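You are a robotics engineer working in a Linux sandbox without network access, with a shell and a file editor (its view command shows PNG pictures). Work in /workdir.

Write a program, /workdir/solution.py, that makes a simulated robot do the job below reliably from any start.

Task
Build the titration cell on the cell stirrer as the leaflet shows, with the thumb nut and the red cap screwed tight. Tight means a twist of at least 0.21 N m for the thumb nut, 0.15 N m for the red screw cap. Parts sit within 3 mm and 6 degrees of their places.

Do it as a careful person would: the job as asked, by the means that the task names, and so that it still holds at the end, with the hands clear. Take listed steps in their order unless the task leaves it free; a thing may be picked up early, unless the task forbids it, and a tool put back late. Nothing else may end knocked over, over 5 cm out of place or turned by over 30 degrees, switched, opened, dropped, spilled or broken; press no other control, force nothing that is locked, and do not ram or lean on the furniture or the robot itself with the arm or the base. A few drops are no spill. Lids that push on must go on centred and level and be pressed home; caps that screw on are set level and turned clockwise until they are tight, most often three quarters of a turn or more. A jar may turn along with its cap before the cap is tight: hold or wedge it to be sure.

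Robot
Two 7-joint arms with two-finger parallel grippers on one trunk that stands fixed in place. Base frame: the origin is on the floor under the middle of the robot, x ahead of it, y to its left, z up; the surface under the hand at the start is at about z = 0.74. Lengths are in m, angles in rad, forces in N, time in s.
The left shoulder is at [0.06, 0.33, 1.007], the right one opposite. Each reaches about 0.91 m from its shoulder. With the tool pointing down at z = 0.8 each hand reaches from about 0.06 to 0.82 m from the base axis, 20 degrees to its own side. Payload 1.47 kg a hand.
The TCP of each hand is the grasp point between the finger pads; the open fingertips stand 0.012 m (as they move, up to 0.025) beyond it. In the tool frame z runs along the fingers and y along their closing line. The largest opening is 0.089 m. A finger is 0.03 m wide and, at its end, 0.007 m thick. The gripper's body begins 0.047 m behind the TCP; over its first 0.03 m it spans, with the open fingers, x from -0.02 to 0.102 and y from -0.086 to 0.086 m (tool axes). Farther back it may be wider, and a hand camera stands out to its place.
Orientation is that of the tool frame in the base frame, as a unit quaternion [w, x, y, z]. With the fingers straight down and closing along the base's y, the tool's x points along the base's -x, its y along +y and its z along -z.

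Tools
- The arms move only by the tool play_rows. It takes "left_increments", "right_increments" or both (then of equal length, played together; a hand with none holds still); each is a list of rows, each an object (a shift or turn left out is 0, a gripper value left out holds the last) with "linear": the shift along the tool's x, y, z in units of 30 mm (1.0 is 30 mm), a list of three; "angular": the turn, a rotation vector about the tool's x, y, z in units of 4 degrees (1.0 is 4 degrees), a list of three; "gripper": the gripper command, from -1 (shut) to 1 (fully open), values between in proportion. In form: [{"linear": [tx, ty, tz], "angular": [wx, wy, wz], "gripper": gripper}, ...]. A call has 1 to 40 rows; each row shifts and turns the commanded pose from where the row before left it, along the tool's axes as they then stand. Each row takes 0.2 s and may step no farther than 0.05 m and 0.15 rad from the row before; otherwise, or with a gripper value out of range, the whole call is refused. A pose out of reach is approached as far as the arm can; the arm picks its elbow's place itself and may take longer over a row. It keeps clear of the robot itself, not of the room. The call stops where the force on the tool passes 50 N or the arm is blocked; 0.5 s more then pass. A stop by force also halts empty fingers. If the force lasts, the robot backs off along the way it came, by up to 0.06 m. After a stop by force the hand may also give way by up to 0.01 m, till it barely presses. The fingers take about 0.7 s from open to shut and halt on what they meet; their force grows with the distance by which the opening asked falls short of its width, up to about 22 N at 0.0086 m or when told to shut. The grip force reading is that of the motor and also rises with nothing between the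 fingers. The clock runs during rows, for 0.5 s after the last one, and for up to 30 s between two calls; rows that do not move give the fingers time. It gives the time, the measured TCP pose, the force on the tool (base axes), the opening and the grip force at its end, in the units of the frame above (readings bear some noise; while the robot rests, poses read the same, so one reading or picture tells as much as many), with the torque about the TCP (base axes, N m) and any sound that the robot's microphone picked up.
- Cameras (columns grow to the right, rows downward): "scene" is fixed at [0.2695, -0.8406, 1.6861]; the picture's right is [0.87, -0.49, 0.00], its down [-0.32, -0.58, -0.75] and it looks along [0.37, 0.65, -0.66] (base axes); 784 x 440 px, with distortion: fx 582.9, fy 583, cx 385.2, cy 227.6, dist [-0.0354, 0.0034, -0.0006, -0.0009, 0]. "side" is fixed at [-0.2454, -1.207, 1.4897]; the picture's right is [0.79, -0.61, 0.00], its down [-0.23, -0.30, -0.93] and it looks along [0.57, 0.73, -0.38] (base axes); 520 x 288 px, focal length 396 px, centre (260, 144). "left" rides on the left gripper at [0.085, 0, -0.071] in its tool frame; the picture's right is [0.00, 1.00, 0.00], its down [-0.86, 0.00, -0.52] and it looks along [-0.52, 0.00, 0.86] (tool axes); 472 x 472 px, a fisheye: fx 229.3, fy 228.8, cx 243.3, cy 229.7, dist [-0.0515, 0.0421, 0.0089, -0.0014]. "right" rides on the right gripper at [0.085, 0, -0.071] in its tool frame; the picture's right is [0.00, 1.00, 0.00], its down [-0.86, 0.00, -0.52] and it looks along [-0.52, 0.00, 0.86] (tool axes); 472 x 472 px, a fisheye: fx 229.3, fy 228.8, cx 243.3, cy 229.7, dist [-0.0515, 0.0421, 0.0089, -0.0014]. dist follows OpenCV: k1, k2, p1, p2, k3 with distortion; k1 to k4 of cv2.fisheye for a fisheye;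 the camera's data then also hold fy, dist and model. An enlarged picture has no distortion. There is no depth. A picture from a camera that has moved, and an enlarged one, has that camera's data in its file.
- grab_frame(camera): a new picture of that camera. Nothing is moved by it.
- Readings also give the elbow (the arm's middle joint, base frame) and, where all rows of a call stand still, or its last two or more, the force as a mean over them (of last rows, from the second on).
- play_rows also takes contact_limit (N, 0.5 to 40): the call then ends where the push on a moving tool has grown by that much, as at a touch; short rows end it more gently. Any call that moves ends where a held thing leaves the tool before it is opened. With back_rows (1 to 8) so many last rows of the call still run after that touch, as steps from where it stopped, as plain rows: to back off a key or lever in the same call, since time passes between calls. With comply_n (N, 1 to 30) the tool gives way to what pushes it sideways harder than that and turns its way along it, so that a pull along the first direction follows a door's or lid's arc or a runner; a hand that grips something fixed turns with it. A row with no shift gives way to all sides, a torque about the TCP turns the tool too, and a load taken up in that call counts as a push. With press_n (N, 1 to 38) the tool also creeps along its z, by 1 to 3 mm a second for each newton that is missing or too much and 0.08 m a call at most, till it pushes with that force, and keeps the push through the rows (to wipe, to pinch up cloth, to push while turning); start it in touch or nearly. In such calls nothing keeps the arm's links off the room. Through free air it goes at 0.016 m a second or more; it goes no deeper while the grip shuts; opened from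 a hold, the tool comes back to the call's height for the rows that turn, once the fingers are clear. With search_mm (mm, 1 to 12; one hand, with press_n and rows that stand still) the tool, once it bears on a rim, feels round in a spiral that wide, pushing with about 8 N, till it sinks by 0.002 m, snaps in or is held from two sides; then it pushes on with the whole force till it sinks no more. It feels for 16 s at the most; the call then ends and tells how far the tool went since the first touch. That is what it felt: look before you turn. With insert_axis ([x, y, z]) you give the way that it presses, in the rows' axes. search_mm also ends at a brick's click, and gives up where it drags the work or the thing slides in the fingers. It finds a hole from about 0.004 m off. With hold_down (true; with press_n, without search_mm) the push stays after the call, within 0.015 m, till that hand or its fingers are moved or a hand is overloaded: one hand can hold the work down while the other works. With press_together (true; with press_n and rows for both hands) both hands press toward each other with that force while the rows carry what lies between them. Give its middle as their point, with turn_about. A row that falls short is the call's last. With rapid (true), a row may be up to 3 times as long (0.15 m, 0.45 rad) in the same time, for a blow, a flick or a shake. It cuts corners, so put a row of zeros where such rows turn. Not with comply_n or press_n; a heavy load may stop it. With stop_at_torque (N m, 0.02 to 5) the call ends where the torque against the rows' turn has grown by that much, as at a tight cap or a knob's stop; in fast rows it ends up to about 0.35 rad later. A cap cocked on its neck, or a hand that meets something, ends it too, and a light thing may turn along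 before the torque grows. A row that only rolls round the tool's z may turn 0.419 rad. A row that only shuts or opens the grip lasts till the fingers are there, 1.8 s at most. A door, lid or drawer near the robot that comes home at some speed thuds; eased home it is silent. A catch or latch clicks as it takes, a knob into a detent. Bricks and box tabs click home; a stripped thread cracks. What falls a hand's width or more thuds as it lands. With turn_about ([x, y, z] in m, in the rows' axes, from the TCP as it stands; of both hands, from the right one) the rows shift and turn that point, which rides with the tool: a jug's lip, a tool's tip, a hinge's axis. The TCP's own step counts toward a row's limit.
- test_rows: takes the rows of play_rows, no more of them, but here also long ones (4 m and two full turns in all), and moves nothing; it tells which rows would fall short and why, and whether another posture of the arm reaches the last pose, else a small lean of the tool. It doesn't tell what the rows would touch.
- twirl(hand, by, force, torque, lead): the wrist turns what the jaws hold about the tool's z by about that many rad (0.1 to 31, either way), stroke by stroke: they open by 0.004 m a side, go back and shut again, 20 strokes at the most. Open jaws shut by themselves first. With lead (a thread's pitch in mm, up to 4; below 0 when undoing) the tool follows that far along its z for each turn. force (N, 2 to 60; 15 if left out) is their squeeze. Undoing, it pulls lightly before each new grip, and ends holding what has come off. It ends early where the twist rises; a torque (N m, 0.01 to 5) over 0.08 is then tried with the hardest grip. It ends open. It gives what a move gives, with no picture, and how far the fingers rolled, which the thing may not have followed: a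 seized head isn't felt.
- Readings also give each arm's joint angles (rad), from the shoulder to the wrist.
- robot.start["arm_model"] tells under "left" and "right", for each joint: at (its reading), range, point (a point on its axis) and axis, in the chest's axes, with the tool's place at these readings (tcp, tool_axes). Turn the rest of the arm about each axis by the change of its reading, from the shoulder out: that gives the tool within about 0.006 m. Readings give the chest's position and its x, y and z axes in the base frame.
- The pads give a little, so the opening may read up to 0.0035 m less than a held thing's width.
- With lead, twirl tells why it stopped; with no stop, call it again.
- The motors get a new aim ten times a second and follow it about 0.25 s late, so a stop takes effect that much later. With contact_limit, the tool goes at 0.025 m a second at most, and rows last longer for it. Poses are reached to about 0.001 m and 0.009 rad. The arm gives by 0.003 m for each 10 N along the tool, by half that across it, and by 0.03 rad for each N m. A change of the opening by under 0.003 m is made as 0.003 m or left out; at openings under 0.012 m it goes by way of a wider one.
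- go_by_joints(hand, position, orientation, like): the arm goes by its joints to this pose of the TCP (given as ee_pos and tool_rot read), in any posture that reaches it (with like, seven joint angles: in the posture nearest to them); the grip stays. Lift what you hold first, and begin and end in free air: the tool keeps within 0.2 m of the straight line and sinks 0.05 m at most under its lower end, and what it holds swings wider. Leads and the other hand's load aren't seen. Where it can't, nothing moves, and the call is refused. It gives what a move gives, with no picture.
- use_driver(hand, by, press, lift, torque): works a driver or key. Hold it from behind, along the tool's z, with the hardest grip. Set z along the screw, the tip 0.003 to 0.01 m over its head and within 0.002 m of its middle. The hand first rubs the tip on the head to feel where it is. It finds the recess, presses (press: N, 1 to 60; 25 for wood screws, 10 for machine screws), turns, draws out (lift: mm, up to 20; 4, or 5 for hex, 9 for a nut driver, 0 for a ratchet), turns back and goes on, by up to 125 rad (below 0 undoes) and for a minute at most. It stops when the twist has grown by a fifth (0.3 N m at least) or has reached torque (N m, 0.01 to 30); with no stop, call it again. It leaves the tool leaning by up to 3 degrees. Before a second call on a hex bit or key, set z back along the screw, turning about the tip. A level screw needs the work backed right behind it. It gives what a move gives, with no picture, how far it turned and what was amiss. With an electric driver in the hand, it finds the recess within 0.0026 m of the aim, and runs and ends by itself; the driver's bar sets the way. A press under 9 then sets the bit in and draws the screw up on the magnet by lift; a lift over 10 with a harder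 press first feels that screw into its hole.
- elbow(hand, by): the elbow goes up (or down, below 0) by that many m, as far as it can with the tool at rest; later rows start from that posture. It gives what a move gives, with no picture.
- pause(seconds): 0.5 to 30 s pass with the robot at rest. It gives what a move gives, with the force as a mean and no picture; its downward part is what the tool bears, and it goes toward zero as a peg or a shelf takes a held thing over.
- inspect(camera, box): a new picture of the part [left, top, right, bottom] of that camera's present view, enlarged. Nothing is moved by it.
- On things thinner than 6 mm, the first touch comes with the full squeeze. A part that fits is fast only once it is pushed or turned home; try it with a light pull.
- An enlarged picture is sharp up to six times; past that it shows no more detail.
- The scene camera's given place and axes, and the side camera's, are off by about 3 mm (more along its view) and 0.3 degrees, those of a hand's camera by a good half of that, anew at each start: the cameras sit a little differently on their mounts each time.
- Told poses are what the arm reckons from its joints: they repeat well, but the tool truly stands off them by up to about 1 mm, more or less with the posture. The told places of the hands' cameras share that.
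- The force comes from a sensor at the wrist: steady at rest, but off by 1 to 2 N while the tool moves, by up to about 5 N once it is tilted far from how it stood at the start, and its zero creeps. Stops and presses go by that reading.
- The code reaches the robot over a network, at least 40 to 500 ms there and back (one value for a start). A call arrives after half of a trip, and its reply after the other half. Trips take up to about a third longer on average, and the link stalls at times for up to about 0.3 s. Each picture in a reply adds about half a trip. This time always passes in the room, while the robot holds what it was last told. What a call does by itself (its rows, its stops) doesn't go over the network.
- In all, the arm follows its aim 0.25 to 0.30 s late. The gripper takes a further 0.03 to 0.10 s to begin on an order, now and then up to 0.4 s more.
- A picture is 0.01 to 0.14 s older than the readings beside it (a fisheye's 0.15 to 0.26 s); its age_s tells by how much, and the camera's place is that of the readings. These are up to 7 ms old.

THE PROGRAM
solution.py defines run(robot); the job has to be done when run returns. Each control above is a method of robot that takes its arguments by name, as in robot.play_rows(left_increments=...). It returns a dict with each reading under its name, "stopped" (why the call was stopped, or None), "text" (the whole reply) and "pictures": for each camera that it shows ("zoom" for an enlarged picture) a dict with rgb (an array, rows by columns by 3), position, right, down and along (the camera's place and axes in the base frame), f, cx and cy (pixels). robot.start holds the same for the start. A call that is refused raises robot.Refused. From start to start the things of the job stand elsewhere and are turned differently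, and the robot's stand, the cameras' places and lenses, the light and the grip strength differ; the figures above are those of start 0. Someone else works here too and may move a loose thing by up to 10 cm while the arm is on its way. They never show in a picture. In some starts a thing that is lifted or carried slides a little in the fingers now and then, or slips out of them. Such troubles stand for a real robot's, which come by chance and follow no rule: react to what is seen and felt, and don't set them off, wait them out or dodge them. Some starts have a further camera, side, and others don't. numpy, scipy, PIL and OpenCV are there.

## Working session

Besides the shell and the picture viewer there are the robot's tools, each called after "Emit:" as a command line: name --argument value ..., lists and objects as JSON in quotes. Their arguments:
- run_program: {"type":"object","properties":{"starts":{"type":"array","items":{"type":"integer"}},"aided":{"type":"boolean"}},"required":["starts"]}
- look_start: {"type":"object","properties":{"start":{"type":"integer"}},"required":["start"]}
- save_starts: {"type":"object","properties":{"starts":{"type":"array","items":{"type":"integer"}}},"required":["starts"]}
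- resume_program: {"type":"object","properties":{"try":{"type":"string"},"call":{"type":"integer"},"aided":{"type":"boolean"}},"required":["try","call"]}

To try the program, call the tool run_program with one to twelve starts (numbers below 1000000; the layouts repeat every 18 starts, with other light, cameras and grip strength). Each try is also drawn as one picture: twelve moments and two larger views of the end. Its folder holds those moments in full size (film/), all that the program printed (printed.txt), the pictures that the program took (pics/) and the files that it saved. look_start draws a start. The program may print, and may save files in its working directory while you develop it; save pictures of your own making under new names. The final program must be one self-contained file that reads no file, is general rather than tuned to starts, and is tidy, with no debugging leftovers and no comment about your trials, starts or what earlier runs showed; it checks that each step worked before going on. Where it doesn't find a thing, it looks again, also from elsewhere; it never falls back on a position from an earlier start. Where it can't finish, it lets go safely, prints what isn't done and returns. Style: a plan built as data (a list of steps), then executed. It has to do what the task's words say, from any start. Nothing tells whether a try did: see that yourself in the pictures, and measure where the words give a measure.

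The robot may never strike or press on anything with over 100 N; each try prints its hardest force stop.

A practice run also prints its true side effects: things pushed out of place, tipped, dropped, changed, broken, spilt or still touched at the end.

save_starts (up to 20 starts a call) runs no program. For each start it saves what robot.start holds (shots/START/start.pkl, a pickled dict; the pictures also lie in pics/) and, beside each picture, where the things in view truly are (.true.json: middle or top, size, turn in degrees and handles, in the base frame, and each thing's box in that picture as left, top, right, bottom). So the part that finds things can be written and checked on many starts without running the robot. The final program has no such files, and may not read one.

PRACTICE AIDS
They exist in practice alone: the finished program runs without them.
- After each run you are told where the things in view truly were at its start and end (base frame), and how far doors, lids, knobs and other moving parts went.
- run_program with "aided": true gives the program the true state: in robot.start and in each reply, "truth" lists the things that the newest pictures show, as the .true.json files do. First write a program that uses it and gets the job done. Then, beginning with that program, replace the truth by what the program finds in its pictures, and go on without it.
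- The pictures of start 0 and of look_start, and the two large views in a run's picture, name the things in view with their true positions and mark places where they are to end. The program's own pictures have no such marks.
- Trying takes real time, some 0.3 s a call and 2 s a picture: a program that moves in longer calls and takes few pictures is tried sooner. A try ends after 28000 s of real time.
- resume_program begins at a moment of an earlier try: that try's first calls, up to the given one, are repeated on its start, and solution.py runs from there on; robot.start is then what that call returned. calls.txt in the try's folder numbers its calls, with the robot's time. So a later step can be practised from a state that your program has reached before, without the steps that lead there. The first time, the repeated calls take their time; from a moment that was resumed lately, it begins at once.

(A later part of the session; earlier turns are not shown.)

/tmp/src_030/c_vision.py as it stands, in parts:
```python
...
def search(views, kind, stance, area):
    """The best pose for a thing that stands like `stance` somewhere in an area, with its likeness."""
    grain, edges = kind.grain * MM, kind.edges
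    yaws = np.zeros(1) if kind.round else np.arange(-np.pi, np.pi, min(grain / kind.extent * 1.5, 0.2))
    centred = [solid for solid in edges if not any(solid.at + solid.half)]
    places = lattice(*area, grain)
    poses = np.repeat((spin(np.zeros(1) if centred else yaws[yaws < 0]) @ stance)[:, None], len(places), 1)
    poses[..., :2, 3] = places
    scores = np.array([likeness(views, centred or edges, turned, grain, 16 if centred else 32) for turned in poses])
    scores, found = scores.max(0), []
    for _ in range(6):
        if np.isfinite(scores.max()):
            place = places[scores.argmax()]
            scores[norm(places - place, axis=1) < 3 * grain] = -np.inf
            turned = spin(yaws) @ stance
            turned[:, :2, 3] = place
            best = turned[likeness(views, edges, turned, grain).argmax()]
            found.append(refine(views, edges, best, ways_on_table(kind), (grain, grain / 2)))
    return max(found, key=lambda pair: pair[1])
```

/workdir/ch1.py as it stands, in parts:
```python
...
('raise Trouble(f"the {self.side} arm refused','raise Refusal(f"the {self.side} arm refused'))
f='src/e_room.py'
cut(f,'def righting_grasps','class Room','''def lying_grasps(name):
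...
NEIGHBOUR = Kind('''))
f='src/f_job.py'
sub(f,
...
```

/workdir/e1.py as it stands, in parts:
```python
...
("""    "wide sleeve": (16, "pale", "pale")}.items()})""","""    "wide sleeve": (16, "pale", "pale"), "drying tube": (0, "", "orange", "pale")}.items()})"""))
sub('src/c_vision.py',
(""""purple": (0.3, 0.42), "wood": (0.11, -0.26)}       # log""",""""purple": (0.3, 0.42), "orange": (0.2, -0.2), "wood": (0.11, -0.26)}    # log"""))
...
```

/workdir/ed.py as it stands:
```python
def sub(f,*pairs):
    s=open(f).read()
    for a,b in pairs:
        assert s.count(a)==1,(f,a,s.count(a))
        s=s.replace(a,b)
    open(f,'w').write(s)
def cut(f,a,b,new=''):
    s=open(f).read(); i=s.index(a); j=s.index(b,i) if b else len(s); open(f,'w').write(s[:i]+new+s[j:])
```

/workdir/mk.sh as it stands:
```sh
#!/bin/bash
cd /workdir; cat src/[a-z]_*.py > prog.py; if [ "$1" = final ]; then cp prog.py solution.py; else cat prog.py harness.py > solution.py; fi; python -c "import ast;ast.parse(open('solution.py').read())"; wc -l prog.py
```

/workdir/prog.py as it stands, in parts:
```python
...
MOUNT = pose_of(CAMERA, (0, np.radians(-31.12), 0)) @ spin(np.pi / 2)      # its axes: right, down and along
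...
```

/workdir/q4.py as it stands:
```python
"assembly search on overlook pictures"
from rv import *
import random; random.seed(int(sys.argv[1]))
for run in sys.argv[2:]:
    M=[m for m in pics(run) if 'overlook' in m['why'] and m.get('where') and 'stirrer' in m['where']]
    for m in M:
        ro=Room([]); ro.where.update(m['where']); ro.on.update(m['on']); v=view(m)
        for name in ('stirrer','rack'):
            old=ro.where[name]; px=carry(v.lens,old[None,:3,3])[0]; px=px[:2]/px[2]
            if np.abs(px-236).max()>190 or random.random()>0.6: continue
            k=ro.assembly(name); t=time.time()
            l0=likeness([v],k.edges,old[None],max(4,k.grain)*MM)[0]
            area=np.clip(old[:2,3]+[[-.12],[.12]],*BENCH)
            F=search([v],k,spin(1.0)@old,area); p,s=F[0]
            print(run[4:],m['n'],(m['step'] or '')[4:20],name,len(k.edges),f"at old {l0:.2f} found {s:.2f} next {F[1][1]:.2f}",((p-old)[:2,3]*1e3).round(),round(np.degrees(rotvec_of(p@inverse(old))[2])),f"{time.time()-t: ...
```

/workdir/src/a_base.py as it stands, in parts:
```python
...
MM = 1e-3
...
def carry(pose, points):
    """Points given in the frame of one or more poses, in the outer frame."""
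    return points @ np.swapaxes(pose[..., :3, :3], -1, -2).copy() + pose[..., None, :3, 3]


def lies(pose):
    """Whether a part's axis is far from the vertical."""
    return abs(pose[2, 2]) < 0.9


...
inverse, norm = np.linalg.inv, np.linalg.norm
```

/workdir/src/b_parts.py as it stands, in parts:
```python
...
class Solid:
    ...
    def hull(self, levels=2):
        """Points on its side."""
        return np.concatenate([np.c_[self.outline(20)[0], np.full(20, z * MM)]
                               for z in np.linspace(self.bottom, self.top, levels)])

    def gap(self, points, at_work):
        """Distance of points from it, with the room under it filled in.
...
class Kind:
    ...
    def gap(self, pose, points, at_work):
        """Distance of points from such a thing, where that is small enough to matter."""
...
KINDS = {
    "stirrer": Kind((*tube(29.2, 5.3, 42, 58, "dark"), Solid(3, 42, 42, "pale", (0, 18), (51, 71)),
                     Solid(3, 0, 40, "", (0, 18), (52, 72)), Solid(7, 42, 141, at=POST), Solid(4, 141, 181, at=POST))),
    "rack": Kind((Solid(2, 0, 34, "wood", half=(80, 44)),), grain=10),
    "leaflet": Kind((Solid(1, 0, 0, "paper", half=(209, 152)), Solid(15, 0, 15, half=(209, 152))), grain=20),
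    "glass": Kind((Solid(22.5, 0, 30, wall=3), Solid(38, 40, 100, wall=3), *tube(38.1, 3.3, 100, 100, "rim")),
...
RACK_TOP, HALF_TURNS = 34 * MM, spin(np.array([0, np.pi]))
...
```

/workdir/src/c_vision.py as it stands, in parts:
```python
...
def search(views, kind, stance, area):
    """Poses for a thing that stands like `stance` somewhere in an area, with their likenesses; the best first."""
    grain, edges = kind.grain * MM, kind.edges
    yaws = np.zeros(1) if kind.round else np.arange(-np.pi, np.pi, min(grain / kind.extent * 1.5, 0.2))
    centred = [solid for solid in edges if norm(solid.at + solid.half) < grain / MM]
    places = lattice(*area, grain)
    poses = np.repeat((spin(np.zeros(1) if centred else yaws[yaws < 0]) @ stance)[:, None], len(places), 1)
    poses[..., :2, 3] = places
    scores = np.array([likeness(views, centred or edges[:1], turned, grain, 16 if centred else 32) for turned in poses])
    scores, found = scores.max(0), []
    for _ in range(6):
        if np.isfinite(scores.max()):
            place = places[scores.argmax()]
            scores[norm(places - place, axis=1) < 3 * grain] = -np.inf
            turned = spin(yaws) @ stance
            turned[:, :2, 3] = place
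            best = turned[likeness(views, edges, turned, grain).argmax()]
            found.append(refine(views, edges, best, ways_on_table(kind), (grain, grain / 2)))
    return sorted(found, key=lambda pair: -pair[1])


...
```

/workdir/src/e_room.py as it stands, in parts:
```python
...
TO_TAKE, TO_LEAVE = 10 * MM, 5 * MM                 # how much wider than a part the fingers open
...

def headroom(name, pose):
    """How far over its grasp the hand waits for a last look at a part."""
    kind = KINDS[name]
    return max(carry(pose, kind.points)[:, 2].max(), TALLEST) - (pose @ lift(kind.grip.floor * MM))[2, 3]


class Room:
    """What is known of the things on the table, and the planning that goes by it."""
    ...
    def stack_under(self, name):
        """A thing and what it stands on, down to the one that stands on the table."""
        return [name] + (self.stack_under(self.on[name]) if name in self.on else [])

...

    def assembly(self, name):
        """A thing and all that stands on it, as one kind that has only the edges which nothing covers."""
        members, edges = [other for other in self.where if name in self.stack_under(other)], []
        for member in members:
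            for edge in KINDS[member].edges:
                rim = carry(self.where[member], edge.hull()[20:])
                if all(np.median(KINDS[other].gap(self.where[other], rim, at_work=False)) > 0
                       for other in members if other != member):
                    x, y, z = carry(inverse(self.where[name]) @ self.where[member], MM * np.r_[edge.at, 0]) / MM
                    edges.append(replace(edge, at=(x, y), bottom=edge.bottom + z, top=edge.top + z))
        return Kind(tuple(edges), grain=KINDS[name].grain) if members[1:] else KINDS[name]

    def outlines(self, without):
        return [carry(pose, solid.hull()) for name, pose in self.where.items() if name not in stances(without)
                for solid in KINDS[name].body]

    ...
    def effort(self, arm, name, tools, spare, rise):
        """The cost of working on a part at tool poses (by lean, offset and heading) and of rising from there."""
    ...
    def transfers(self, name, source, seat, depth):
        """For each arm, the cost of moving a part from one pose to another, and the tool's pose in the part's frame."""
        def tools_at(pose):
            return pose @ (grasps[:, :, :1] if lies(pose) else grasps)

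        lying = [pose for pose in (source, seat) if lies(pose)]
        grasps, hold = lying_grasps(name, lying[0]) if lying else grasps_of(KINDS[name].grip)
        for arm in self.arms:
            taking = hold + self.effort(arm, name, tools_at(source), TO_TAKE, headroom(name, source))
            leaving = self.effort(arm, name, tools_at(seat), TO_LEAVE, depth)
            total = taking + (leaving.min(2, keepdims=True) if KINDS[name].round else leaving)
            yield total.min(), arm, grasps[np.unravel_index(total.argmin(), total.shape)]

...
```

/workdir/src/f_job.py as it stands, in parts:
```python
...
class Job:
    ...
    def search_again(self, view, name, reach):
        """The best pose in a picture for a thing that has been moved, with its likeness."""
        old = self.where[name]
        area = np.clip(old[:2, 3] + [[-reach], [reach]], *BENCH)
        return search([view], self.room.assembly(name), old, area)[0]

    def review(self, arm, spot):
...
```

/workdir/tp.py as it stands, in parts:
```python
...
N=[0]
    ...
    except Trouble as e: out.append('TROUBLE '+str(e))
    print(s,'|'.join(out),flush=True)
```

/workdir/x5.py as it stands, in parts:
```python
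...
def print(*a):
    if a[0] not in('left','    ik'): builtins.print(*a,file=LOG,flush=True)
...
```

```bash
cd /workdir; python - <<'E'
from ed import *
sub('src/e_room.py',("x, y, z = carry(inverse(self.where[name]) @ self.where[member], MM * np.r_[edge.at, 0]) / MM","x, y, z, _ = inverse(self.where[name]) @ self.where[member] @ np.r_[edge.at, 0, 1 / MM]"))
E
./mk.sh; python q4.py 1 044_start72 044_start75 > q4a.txt 2>&1 & python q4.py 2 044_start79 044_start83 > q4b.txt 2>&1; wait; cat q4a.txt q4b.txt
```

```text
1633 prog.py
start72 63 the glass stirrer 3 at old 0.86 found 0.80 next 0.24 [1. 2.] 1 0.2s
start72 125 re the disc rack 9 at old 0.15 found 0.65 next 0.28 [-1. -1.] -1 0.4s
start72 191 the lid stirrer 3 at old 0.75 found 0.77 next 0.17 [ 1. -0.] 0 0.1s
start72 196 the lid stirrer 3 at old 0.63 found 0.59 next 0.27 [ 1. -0.] 0 0.2s
start72 236 the thumb nut stirrer 6 at old 0.80 found 0.66 next 0.32 [1. 2.] 0 0.2s
start72 360 the septum rack 9 at old 0.15 found 0.67 next 0.32 [-1.  0.] 0 0.4s
start72 461 the right sleeve rack 8 at old 0.00 found 0.48 next 0.24 [-0.  3.] -4 0.3s
start72 507 the wide sleeve stirrer 7 at old 0.55 found 0.51 next 0.51 [-1. -1.] 0 0.3s
start72 507 the wide sleeve rack 6 at old 0.39 found 0.56 next 0.33 [-1.  4.] -1 0.3s
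start72 556 the gas tube rack 3 at old 0.80 found 0.80 next 0.46 [1. 1.] 2 0.2s
start72 607 the drying tube stirrer 11 at old 0.26 found 0.28 next 0.27 [-3. -3.] 3 0.4s
start72 607 the drying tube rack 2 at old 0.93 found 0.92 next 0.70 [0. 0.] 0 0.2s
start75 64 the glass stirrer 3 at old 0.83 found 0.82 next 0.82 [-0.  3.] 0 0.1s
start75 87 the disc rack 9 at old -0.02 found 0.76 next 0.35 [-1.  0.] 0 0.3s
start75 118 re the disc stirrer 3 at old 0.40 found 0.35 next 0.18 [ -1. -20.] 0 0.1s
start75 118 re the disc rack 9 at old 0.15 found 0.57 next 0.28 [-3.  0.] -1 0.3s
start75 221 the thumb nut stirrer 6 at old 0.35 found 0.37 next 0.34 [1. 2.] -1 0.2s
start75 385 the septum rack 9 at old 0.12 found 0.58 next 0.28 [-2. -1.] -1 0.3s
start75 408 the red cap stirrer 7 at old 0.78 found 0.71 next 0.23 [-1.  0.] 1 0.3s
start75 486 the right sleeve stirrer 7 at old 0.35 found 0.33 next 0.23 [-0. -1.] -1 0.3s
start75 486 the right sleeve rack 8 at old -0.00 found 0.46 next 0.26 [-1.  3.] -3 0.3s
start75 509 the left sleeve stirrer 7 at old 0.64 found 0.63 next 0.20 [ 0. -1.] 0 0.3s
start75 509 the left sleeve rack 7 at old 0.17 found 0.49 next 0.32 [-1.  2.] -3 0.3s
start75 532 the wide sleeve stirrer 7 at old 0.83 found 0.80 next 0.31 [ 0. -1.] 0 0.3s
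start75 532 the wide sleeve rack 6 at old 0.40 found 0.57 next 0.32 [-2.  5.] -1 0.3s
start75 554 the black electr stirrer 7 at old 0.48 found 0.48 next 0.48 [-0. -1.] 2 0.3s
start75 580 the gas tube stirrer 9 at old 0.20 found 0.23 next 0.15 [ 1. -3.] 1 0.3s
start75 607 the generator stirrer 10 at old 0.55 found 0.62 next 0.57 [-0.  0.] 1 0.4s
start79 148 the thumb nut stirrer 6 at old 0.50 found 0.39 next 0.37 [0. 1.] -2 0.3s
start79 277 the septum stirrer 6 at old 0.55 found 0.51 next 0.49 [ 0. -2.] 1 0.3s
start79 386 the right sleeve rack 8 at old -0.03 found 0.50 next 0.27 [-3.  1.] -1 0.4s
start79 431 the wide sleeve stirrer 7 at old 0.84 found 0.76 next 0.25 [ 0. -1.] 1 0.3s
start79 431 the wide sleeve rack 6 at old 0.36 found 0.57 next 0.34 [3. 6.] 0 0.3s
start79 454 the black electr stirrer 7 at old 0.69 found 0.66 next 0.22 [0. 0.] 0 0.2s
start79 454 the black electr rack 5 at old 0.52 found 0.57 next 0.45 [4. 3.] 1 0.2s
start79 503 the generator rack 2 at old 0.93 found 0.92 next 0.85 [1. 1.] 0 0.2s
start79 528 the drying tube stirrer 11 at old 0.37 found 0.41 next 0.16 [-0.  0.] 0 0.3s
start79 528 the drying tube rack 2 at old 0.93 found 0.93 next 0.70 [1. 1.] 1 0.1s
start83 62 the glass stirrer 3 at old 0.75 found 0.72 next 0.72 [1. 2.] 0 0.1s
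start83 84 the disc stirrer 3 at old 0.83 found 0.83 next 0.28 [-0.  0.] -1 0.1s
start83 115 re the disc rack 9 at old 0.12 found 0.63 next 0.26 [-1. -0.] 1 0.3s
start83 196 the thumb nut stirrer 6 at old 0.57 found 0.45 next 0.10 [1. 1.] 0 0.2s
start83 323 the septum rack 9 at old 0.12 found 0.62 next 0.30 [-2.  0.] -1 0.3s
start83 425 the right sleeve rack 8 at old -0.01 found 0.47 next 0.25 [0. 3.] -3 0.3s
start83 448 the left sleeve stirrer 7 at old 0.35 found 0.38 next 0.38 [-2. -1.] -1 0.3s
start83 448 the left sleeve rack 7 at old 0.16 found 0.39 next 0.28 [5. 1.] -114 0.3s
start83 471 the wide sleeve stirrer 7 at old 0.71 found 0.65 next 0.65 [-1. -1.] 0 0.3s
start83 471 the wide sleeve rack 6 at old 0.40 found 0.57 next 0.33 [-0.  5.] -1 0.3s
start83 494 the black electr rack 5 at old 0.55 found 0.61 next 0.31 [2. 2.] 0 0.2s
start83 520 the gas tube rack 3 at old 0.79 found 0.79 next 0.46 [-0. -1.] -2 0.2s
start83 572 the drying tube rack 2 at old 0.91 found 0.91 next 0.69 [0. 1.] 0 0.2s
```

```bash
cd /workdir; python - <<'E'
from ed import *
cut('src/e_room.py','    def assembly(self, name):','    def outlines(self, without):','''    def assembly(self, name):
        """A thing and all that stands on it, as one kind with the edges that are bold and that nothing covers."""
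        members, edges = [other for other in self.where if name in self.stack_under(other)], []
        for member in members:
            for edge in KINDS[member].edges:
                rim = carry(self.where[member], edge.hull()[20:])
                covered = any(np.median(KINDS[other].gap(self.where[other], rim, at_work=False)) < 0
                              for other in members if other != member)
                if not covered and (member == name or edge.radius > 1.5 * KINDS[name].grain):
                    x, y, z, _ = inverse(self.where[name]) @ self.where[member] @ np.r_[edge.at, 0, 1 / MM]
                    edges.append(replace(edge, at=(x, y), bottom=edge.bottom + z, top=edge.top + z))
        return Kind(tuple(edges), grain=KINDS[name].grain)

''')
sub('src/c_vision.py',("centred or edges[:1], turned","centred or edges, turned"))
sub('src/f_job.py',('''        return search([view], self.room.assembly(name), old, area)[0]
''','''        pose, score = search([view], self.room.assembly(name), old, area)[0]
        if name == "rack":
            pose = max(pose @ HALF_TURNS, key=lambda turned: turned[:3, 0] @ old[:3, 0])
        return pose, score
'''))
E
grep -n "search_again\|\.seek(\|\.review(" src/*.py; grep -n "looks_down" -B4 -A8 src/e_room.py
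```

```text
src/f_job.py:107:    def search_again(self, view, name, reach):
src/f_job.py:124:                pose, score = self.search_again(view, name, 0.12)
src/f_job.py:134:            finds.append(self.search_again(self.overlook(arm, spot), name, np.inf))
src/f_job.py:185:            self.seek(arm, name)
src/f_job.py:249:            if count == 0 and not self.review(arm, self.where[stance][:2, 3]):
src/g_steps.py:32:                job.seek(arm, name)
247-    def effort(self, arm, name, tools, spare, rise):
248-        """The cost of working on a part at tool poses (by lean, offset and heading) and of rising from there."""
249-        plain = tools[:, tools.shape[1] // 2, None]
250-        strain = arm.kinematics.solve(np.array([plain, lift(rise + 0.03) @ plain]))[1].max(0)
251:        looks_down = (tools[..., 2, 2] < 0) & (tools[..., 2, :] @ MOUNT[:, 2] < -0.39)
252:        cost = np.where(looks_down, strain, np.inf)
253-        points = hand_points(min(FULL_OPENING, KINDS[name].grip.width * MM + spare), 0.0045)
254-        gaps = self.clearance(arm, tools[np.isfinite(cost)], points, without=name, at_work=True)
255-        cost[np.isfinite(cost)] += np.where(gaps > 0.3 * MM, 4 * MM / gaps.clip(0.3 * MM), np.inf)
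256-        return cost
257-
258-    def transfers(self, name, source, seat, depth):
259-        """For each arm, the cost of moving a part from one pose to another, and the tool's pose in the part's frame."""
260-        def tools_at(pose):
```

```bash
cd /workdir; python - <<'E'
from ed import *
sub('src/e_room.py',
('''        looks_down = (tools[..., 2, 2] < 0) & (tools[..., 2, :] @ MOUNT[:, 2] < -0.39)
        cost = np.where(looks_down, strain, np.inf)
''','''        cost = np.where((tools[..., 2, 2] < 0) & (steepness(tools) > 0.39), strain, np.inf)
'''),
('''            leaving = self.effort(arm, name, tools_at(seat), TO_LEAVE, depth)
''','''            leaving = self.effort(arm, name, tools_at(seat), TO_LEAVE, depth)
            leaving += 0 if lies(seat) else 12 * (0.75 - steepness(tools_at(seat))).clip(0)
'''),
('''def headroom(name, pose):
''','''def steepness(tools):
    """How steeply the camera looks down, from 0 to 1. From a low angle it sees a place poorly."""
    return -tools[..., 2, :] @ MOUNT[:, 2]


def headroom(name, pose):
'''))
E
./mk.sh; cat >> tp.py <<'E'
E
python - <<'E'
from ed import *
sub('/workdir/tp.py',("    print(s,'|'.join(out),flush=True)","    print(s,f'{time.time()-t0:.0f}s {N[0]} legs',SH,'|'.join(out),flush=True); SH.clear()"),
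("N=[0]\n","""N=[0]; SH={}
_prod=itertools.product
class _IT:
    pairwise=staticmethod(itertools.pairwise)
    @staticmethod
    def product(*a,**k):
        if len(a)==2 and a[0][:1]==(0.08,):
            def g():
                for x in _prod(*a): _IT.last=x[0]; yield x
            return g()
        return _prod(*a,**k)
itertools=_IT
_rt=Room.route
def rt(*a): r=_rt(*a); SH[_IT.last]=SH.get(_IT.last,0)+1; return r
Room.route=rt
"""))
E
python tp.py 0,1,2,3,4,5,6,7,8 > tp_a.txt 2>&1 & python tp.py 9,10,11,12,13,14,15,16,17 > tp_b.txt 2>&1; wait; cat tp_a.txt tp_b.txt
```

```text
1642 prog.py
0 62s 121 legs {0.08: 94} gl l15:1|di r0:3|ga r15:2|li l0h180:1|th r0:1|S r0/2.3|se r10:2|re l0:1|S l0/2.3|ri r5:2|le r15:3|wi r5:3|bl r25:2|ga r10:1|ge r20:3|dr r10:1
1 58s 132 legs {0.08: 99} gl r5:1|di l0:3|ga r15:2|li l10h170:1|th l15:1|S r0/2.3|se r10:3|re l10:1|S l15/2.3|ri r5:2|le l20:3|wi r5:3|bl l35:2|ga r10:1|ge r15:2|dr r10:1
2 67s 118 legs {0.08: 97} gl l0:0|di l0:2|ga r0:1|li l0h0:1|th r5:1|S l10/2.1|se r5:2|re r0:1|S l0/2.3|ri r5:2|le r0:2|wi r0:2|bl r5:1|ga r0:1|ge r5:2|dr r5:1
3 41s 117 legs {0.08: 95} gl l15:1|di l15:4|ga r15:2|li l15h30:2|th l30:2|S r35/1.6|se r5:2|re r10:1|S r15/2.1|ri r15:3|le r15:3|wi r15:3|bl r20:2|ga r20:2|ge l35:3|dr r20:1
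4 62s 121 legs {0.08: 95} gl r0:0|di l0:2|ga r0:1|li l0h180:1|th r0:1|S r0/2.3|se r5:2|re l0:1|S r0/2.3|ri r0:2|le r0:2|wi r0:2|bl r0:1|ga r0:1|ge r0:1|dr r0:0
5 49s 113 legs {0.08: 90} gl r0:0|di r0:2|ga r0:1|li l15h30:2|th r10:1|S r20/1.9|se r5:2|re r0:1|S r0/2.3|ri r0:2|le r0:2|wi r0:2|bl r5:1|ga r0:1|ge r10:2|dr r5:1
6 49s 113 legs {0.08: 92} gl l10:1|di r0:2|ga r5:1|li l20h10:1|th r10:1|S r25/2.1|se r5:2|re r0:1|S r0/2.3|ri r0:2|le r5:2|wi r5:2|bl r10:1|ga r0:1|ge r10:2|dr r5:1
7 57s 117 legs {0.08: 94} gl r0:0|di l0:2|ga r0:1|li l0h0:1|th l15:1|S r0/2.3|se r5:2|re r0:1|S l0/2.3|ri r0:2|le r0:2|wi r5:2|bl r0:1|ga r0:1|ge r0:1|dr r5:1
8 51s 125 legs {0.08: 94} gl l0:0|di l0:2|ga r15:2|li l5h0:1|th l5:1|S l5/2.3|se r5:2|re r5:1|S l5/2.3|ri r10:2|le r10:3|wi r15:2|bl r20:2|ga r15:1|ge r15:3|dr r15:1
9 68s 128 legs {0.08: 98} gl l0:0|di r0:3|ga r15:2|li l20h-70:2|th l0:1|S r0/2.3|se r10:3|re r15:1|S l0/2.3|ri r5:2|le l10:2|wi l5:2|bl l25:2|ga r10:1|ge r10:2|dr r10:1
10 61s 126 legs {0.08: 99} gl l0:0|di l0:2|ga r15:2|li l0h0:1|th l15:1|S l0/2.3|se r10:3|re l15:1|S l0/2.3|ri r15:3|le r5:2|wi r20:3|bl r15:2|ga r25:2|ge l0:1|dr r15:1
11 63s 121 legs {0.08: 94} gl r0:0|di r0:2|ga r5:1|li l0h180:1|th l15:1|S r0/2.3|se r5:2|re r0:1|S l0/2.3|ri r0:2|le r5:2|wi r0:2|bl r20:2|ga r0:1|ge r5:2|dr r5:1
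12 54s 115 legs {0.08: 90} gl r0:0|di r0:2|ga r10:2|li l20h-120:2|th r0:1|S r0/2.3|se r5:2|re r5:1|S r15/2.1|ri r5:2|le r5:2|wi r0:2|bl r15:2|ga r5:1|ge r5:2|dr r0:0
13 63s 119 legs {0.08: 94} gl l0:0|di r0:2|ga r0:1|li l5h0:1|th l0:1|S r0/2.3|se r5:2|re l0:1|S l0/2.3|ri r0:2|le r0:2|wi r0:2|bl r0:1|ga r0:1|ge r0:1|dr r0:0
14 55s 128 legs {0.08: 100} gl l5:1|di r15:4|ga r15:2|li l0h180:1|th l30:2|S l0/2.3|se r10:3|re r15:1|S l0/2.3|ri l15:3|le r5:2|wi l5:2|bl r10:1|ga l30:2|ge l0:1|dr r5:1
15 42s 124 legs {0.08: 98} gl l5:1|di l0:3|ga r40:4|li l5h-160:2|th l20:1|S l30/1.6|se r30:4|re l10:1|S l0/2.3|ri l25:4|le l20:3|wi l15:2|bl l40:3|ga r40:3|ge l15:2|dr l30:1
16 64s 121 legs {0.08: 95} gl l5:1|di l0:2|ga r0:1|li l10h0:1|th r0:1|S r0/2.3|se r5:2|re r0:1|S r0/2.3|ri r0:2|le r0:2|wi r0:2|bl r0:1|ga r0:1|ge r10:2|dr r0:0
17 46s 119 legs {0.08: 91} gl r0:0|di l15:4|ga r0:1|li r15h180:1|th r5:1|S r15/2.1|se r5:2|re r0:1|S r0/2.3|ri r0:2|le r0:2|wi r0:2|bl r0:1|ga r0:1|ge r0:2|dr r0:0
```

```bash
cd /workdir; ./mk.sh
```

```text
1642 prog.py
```

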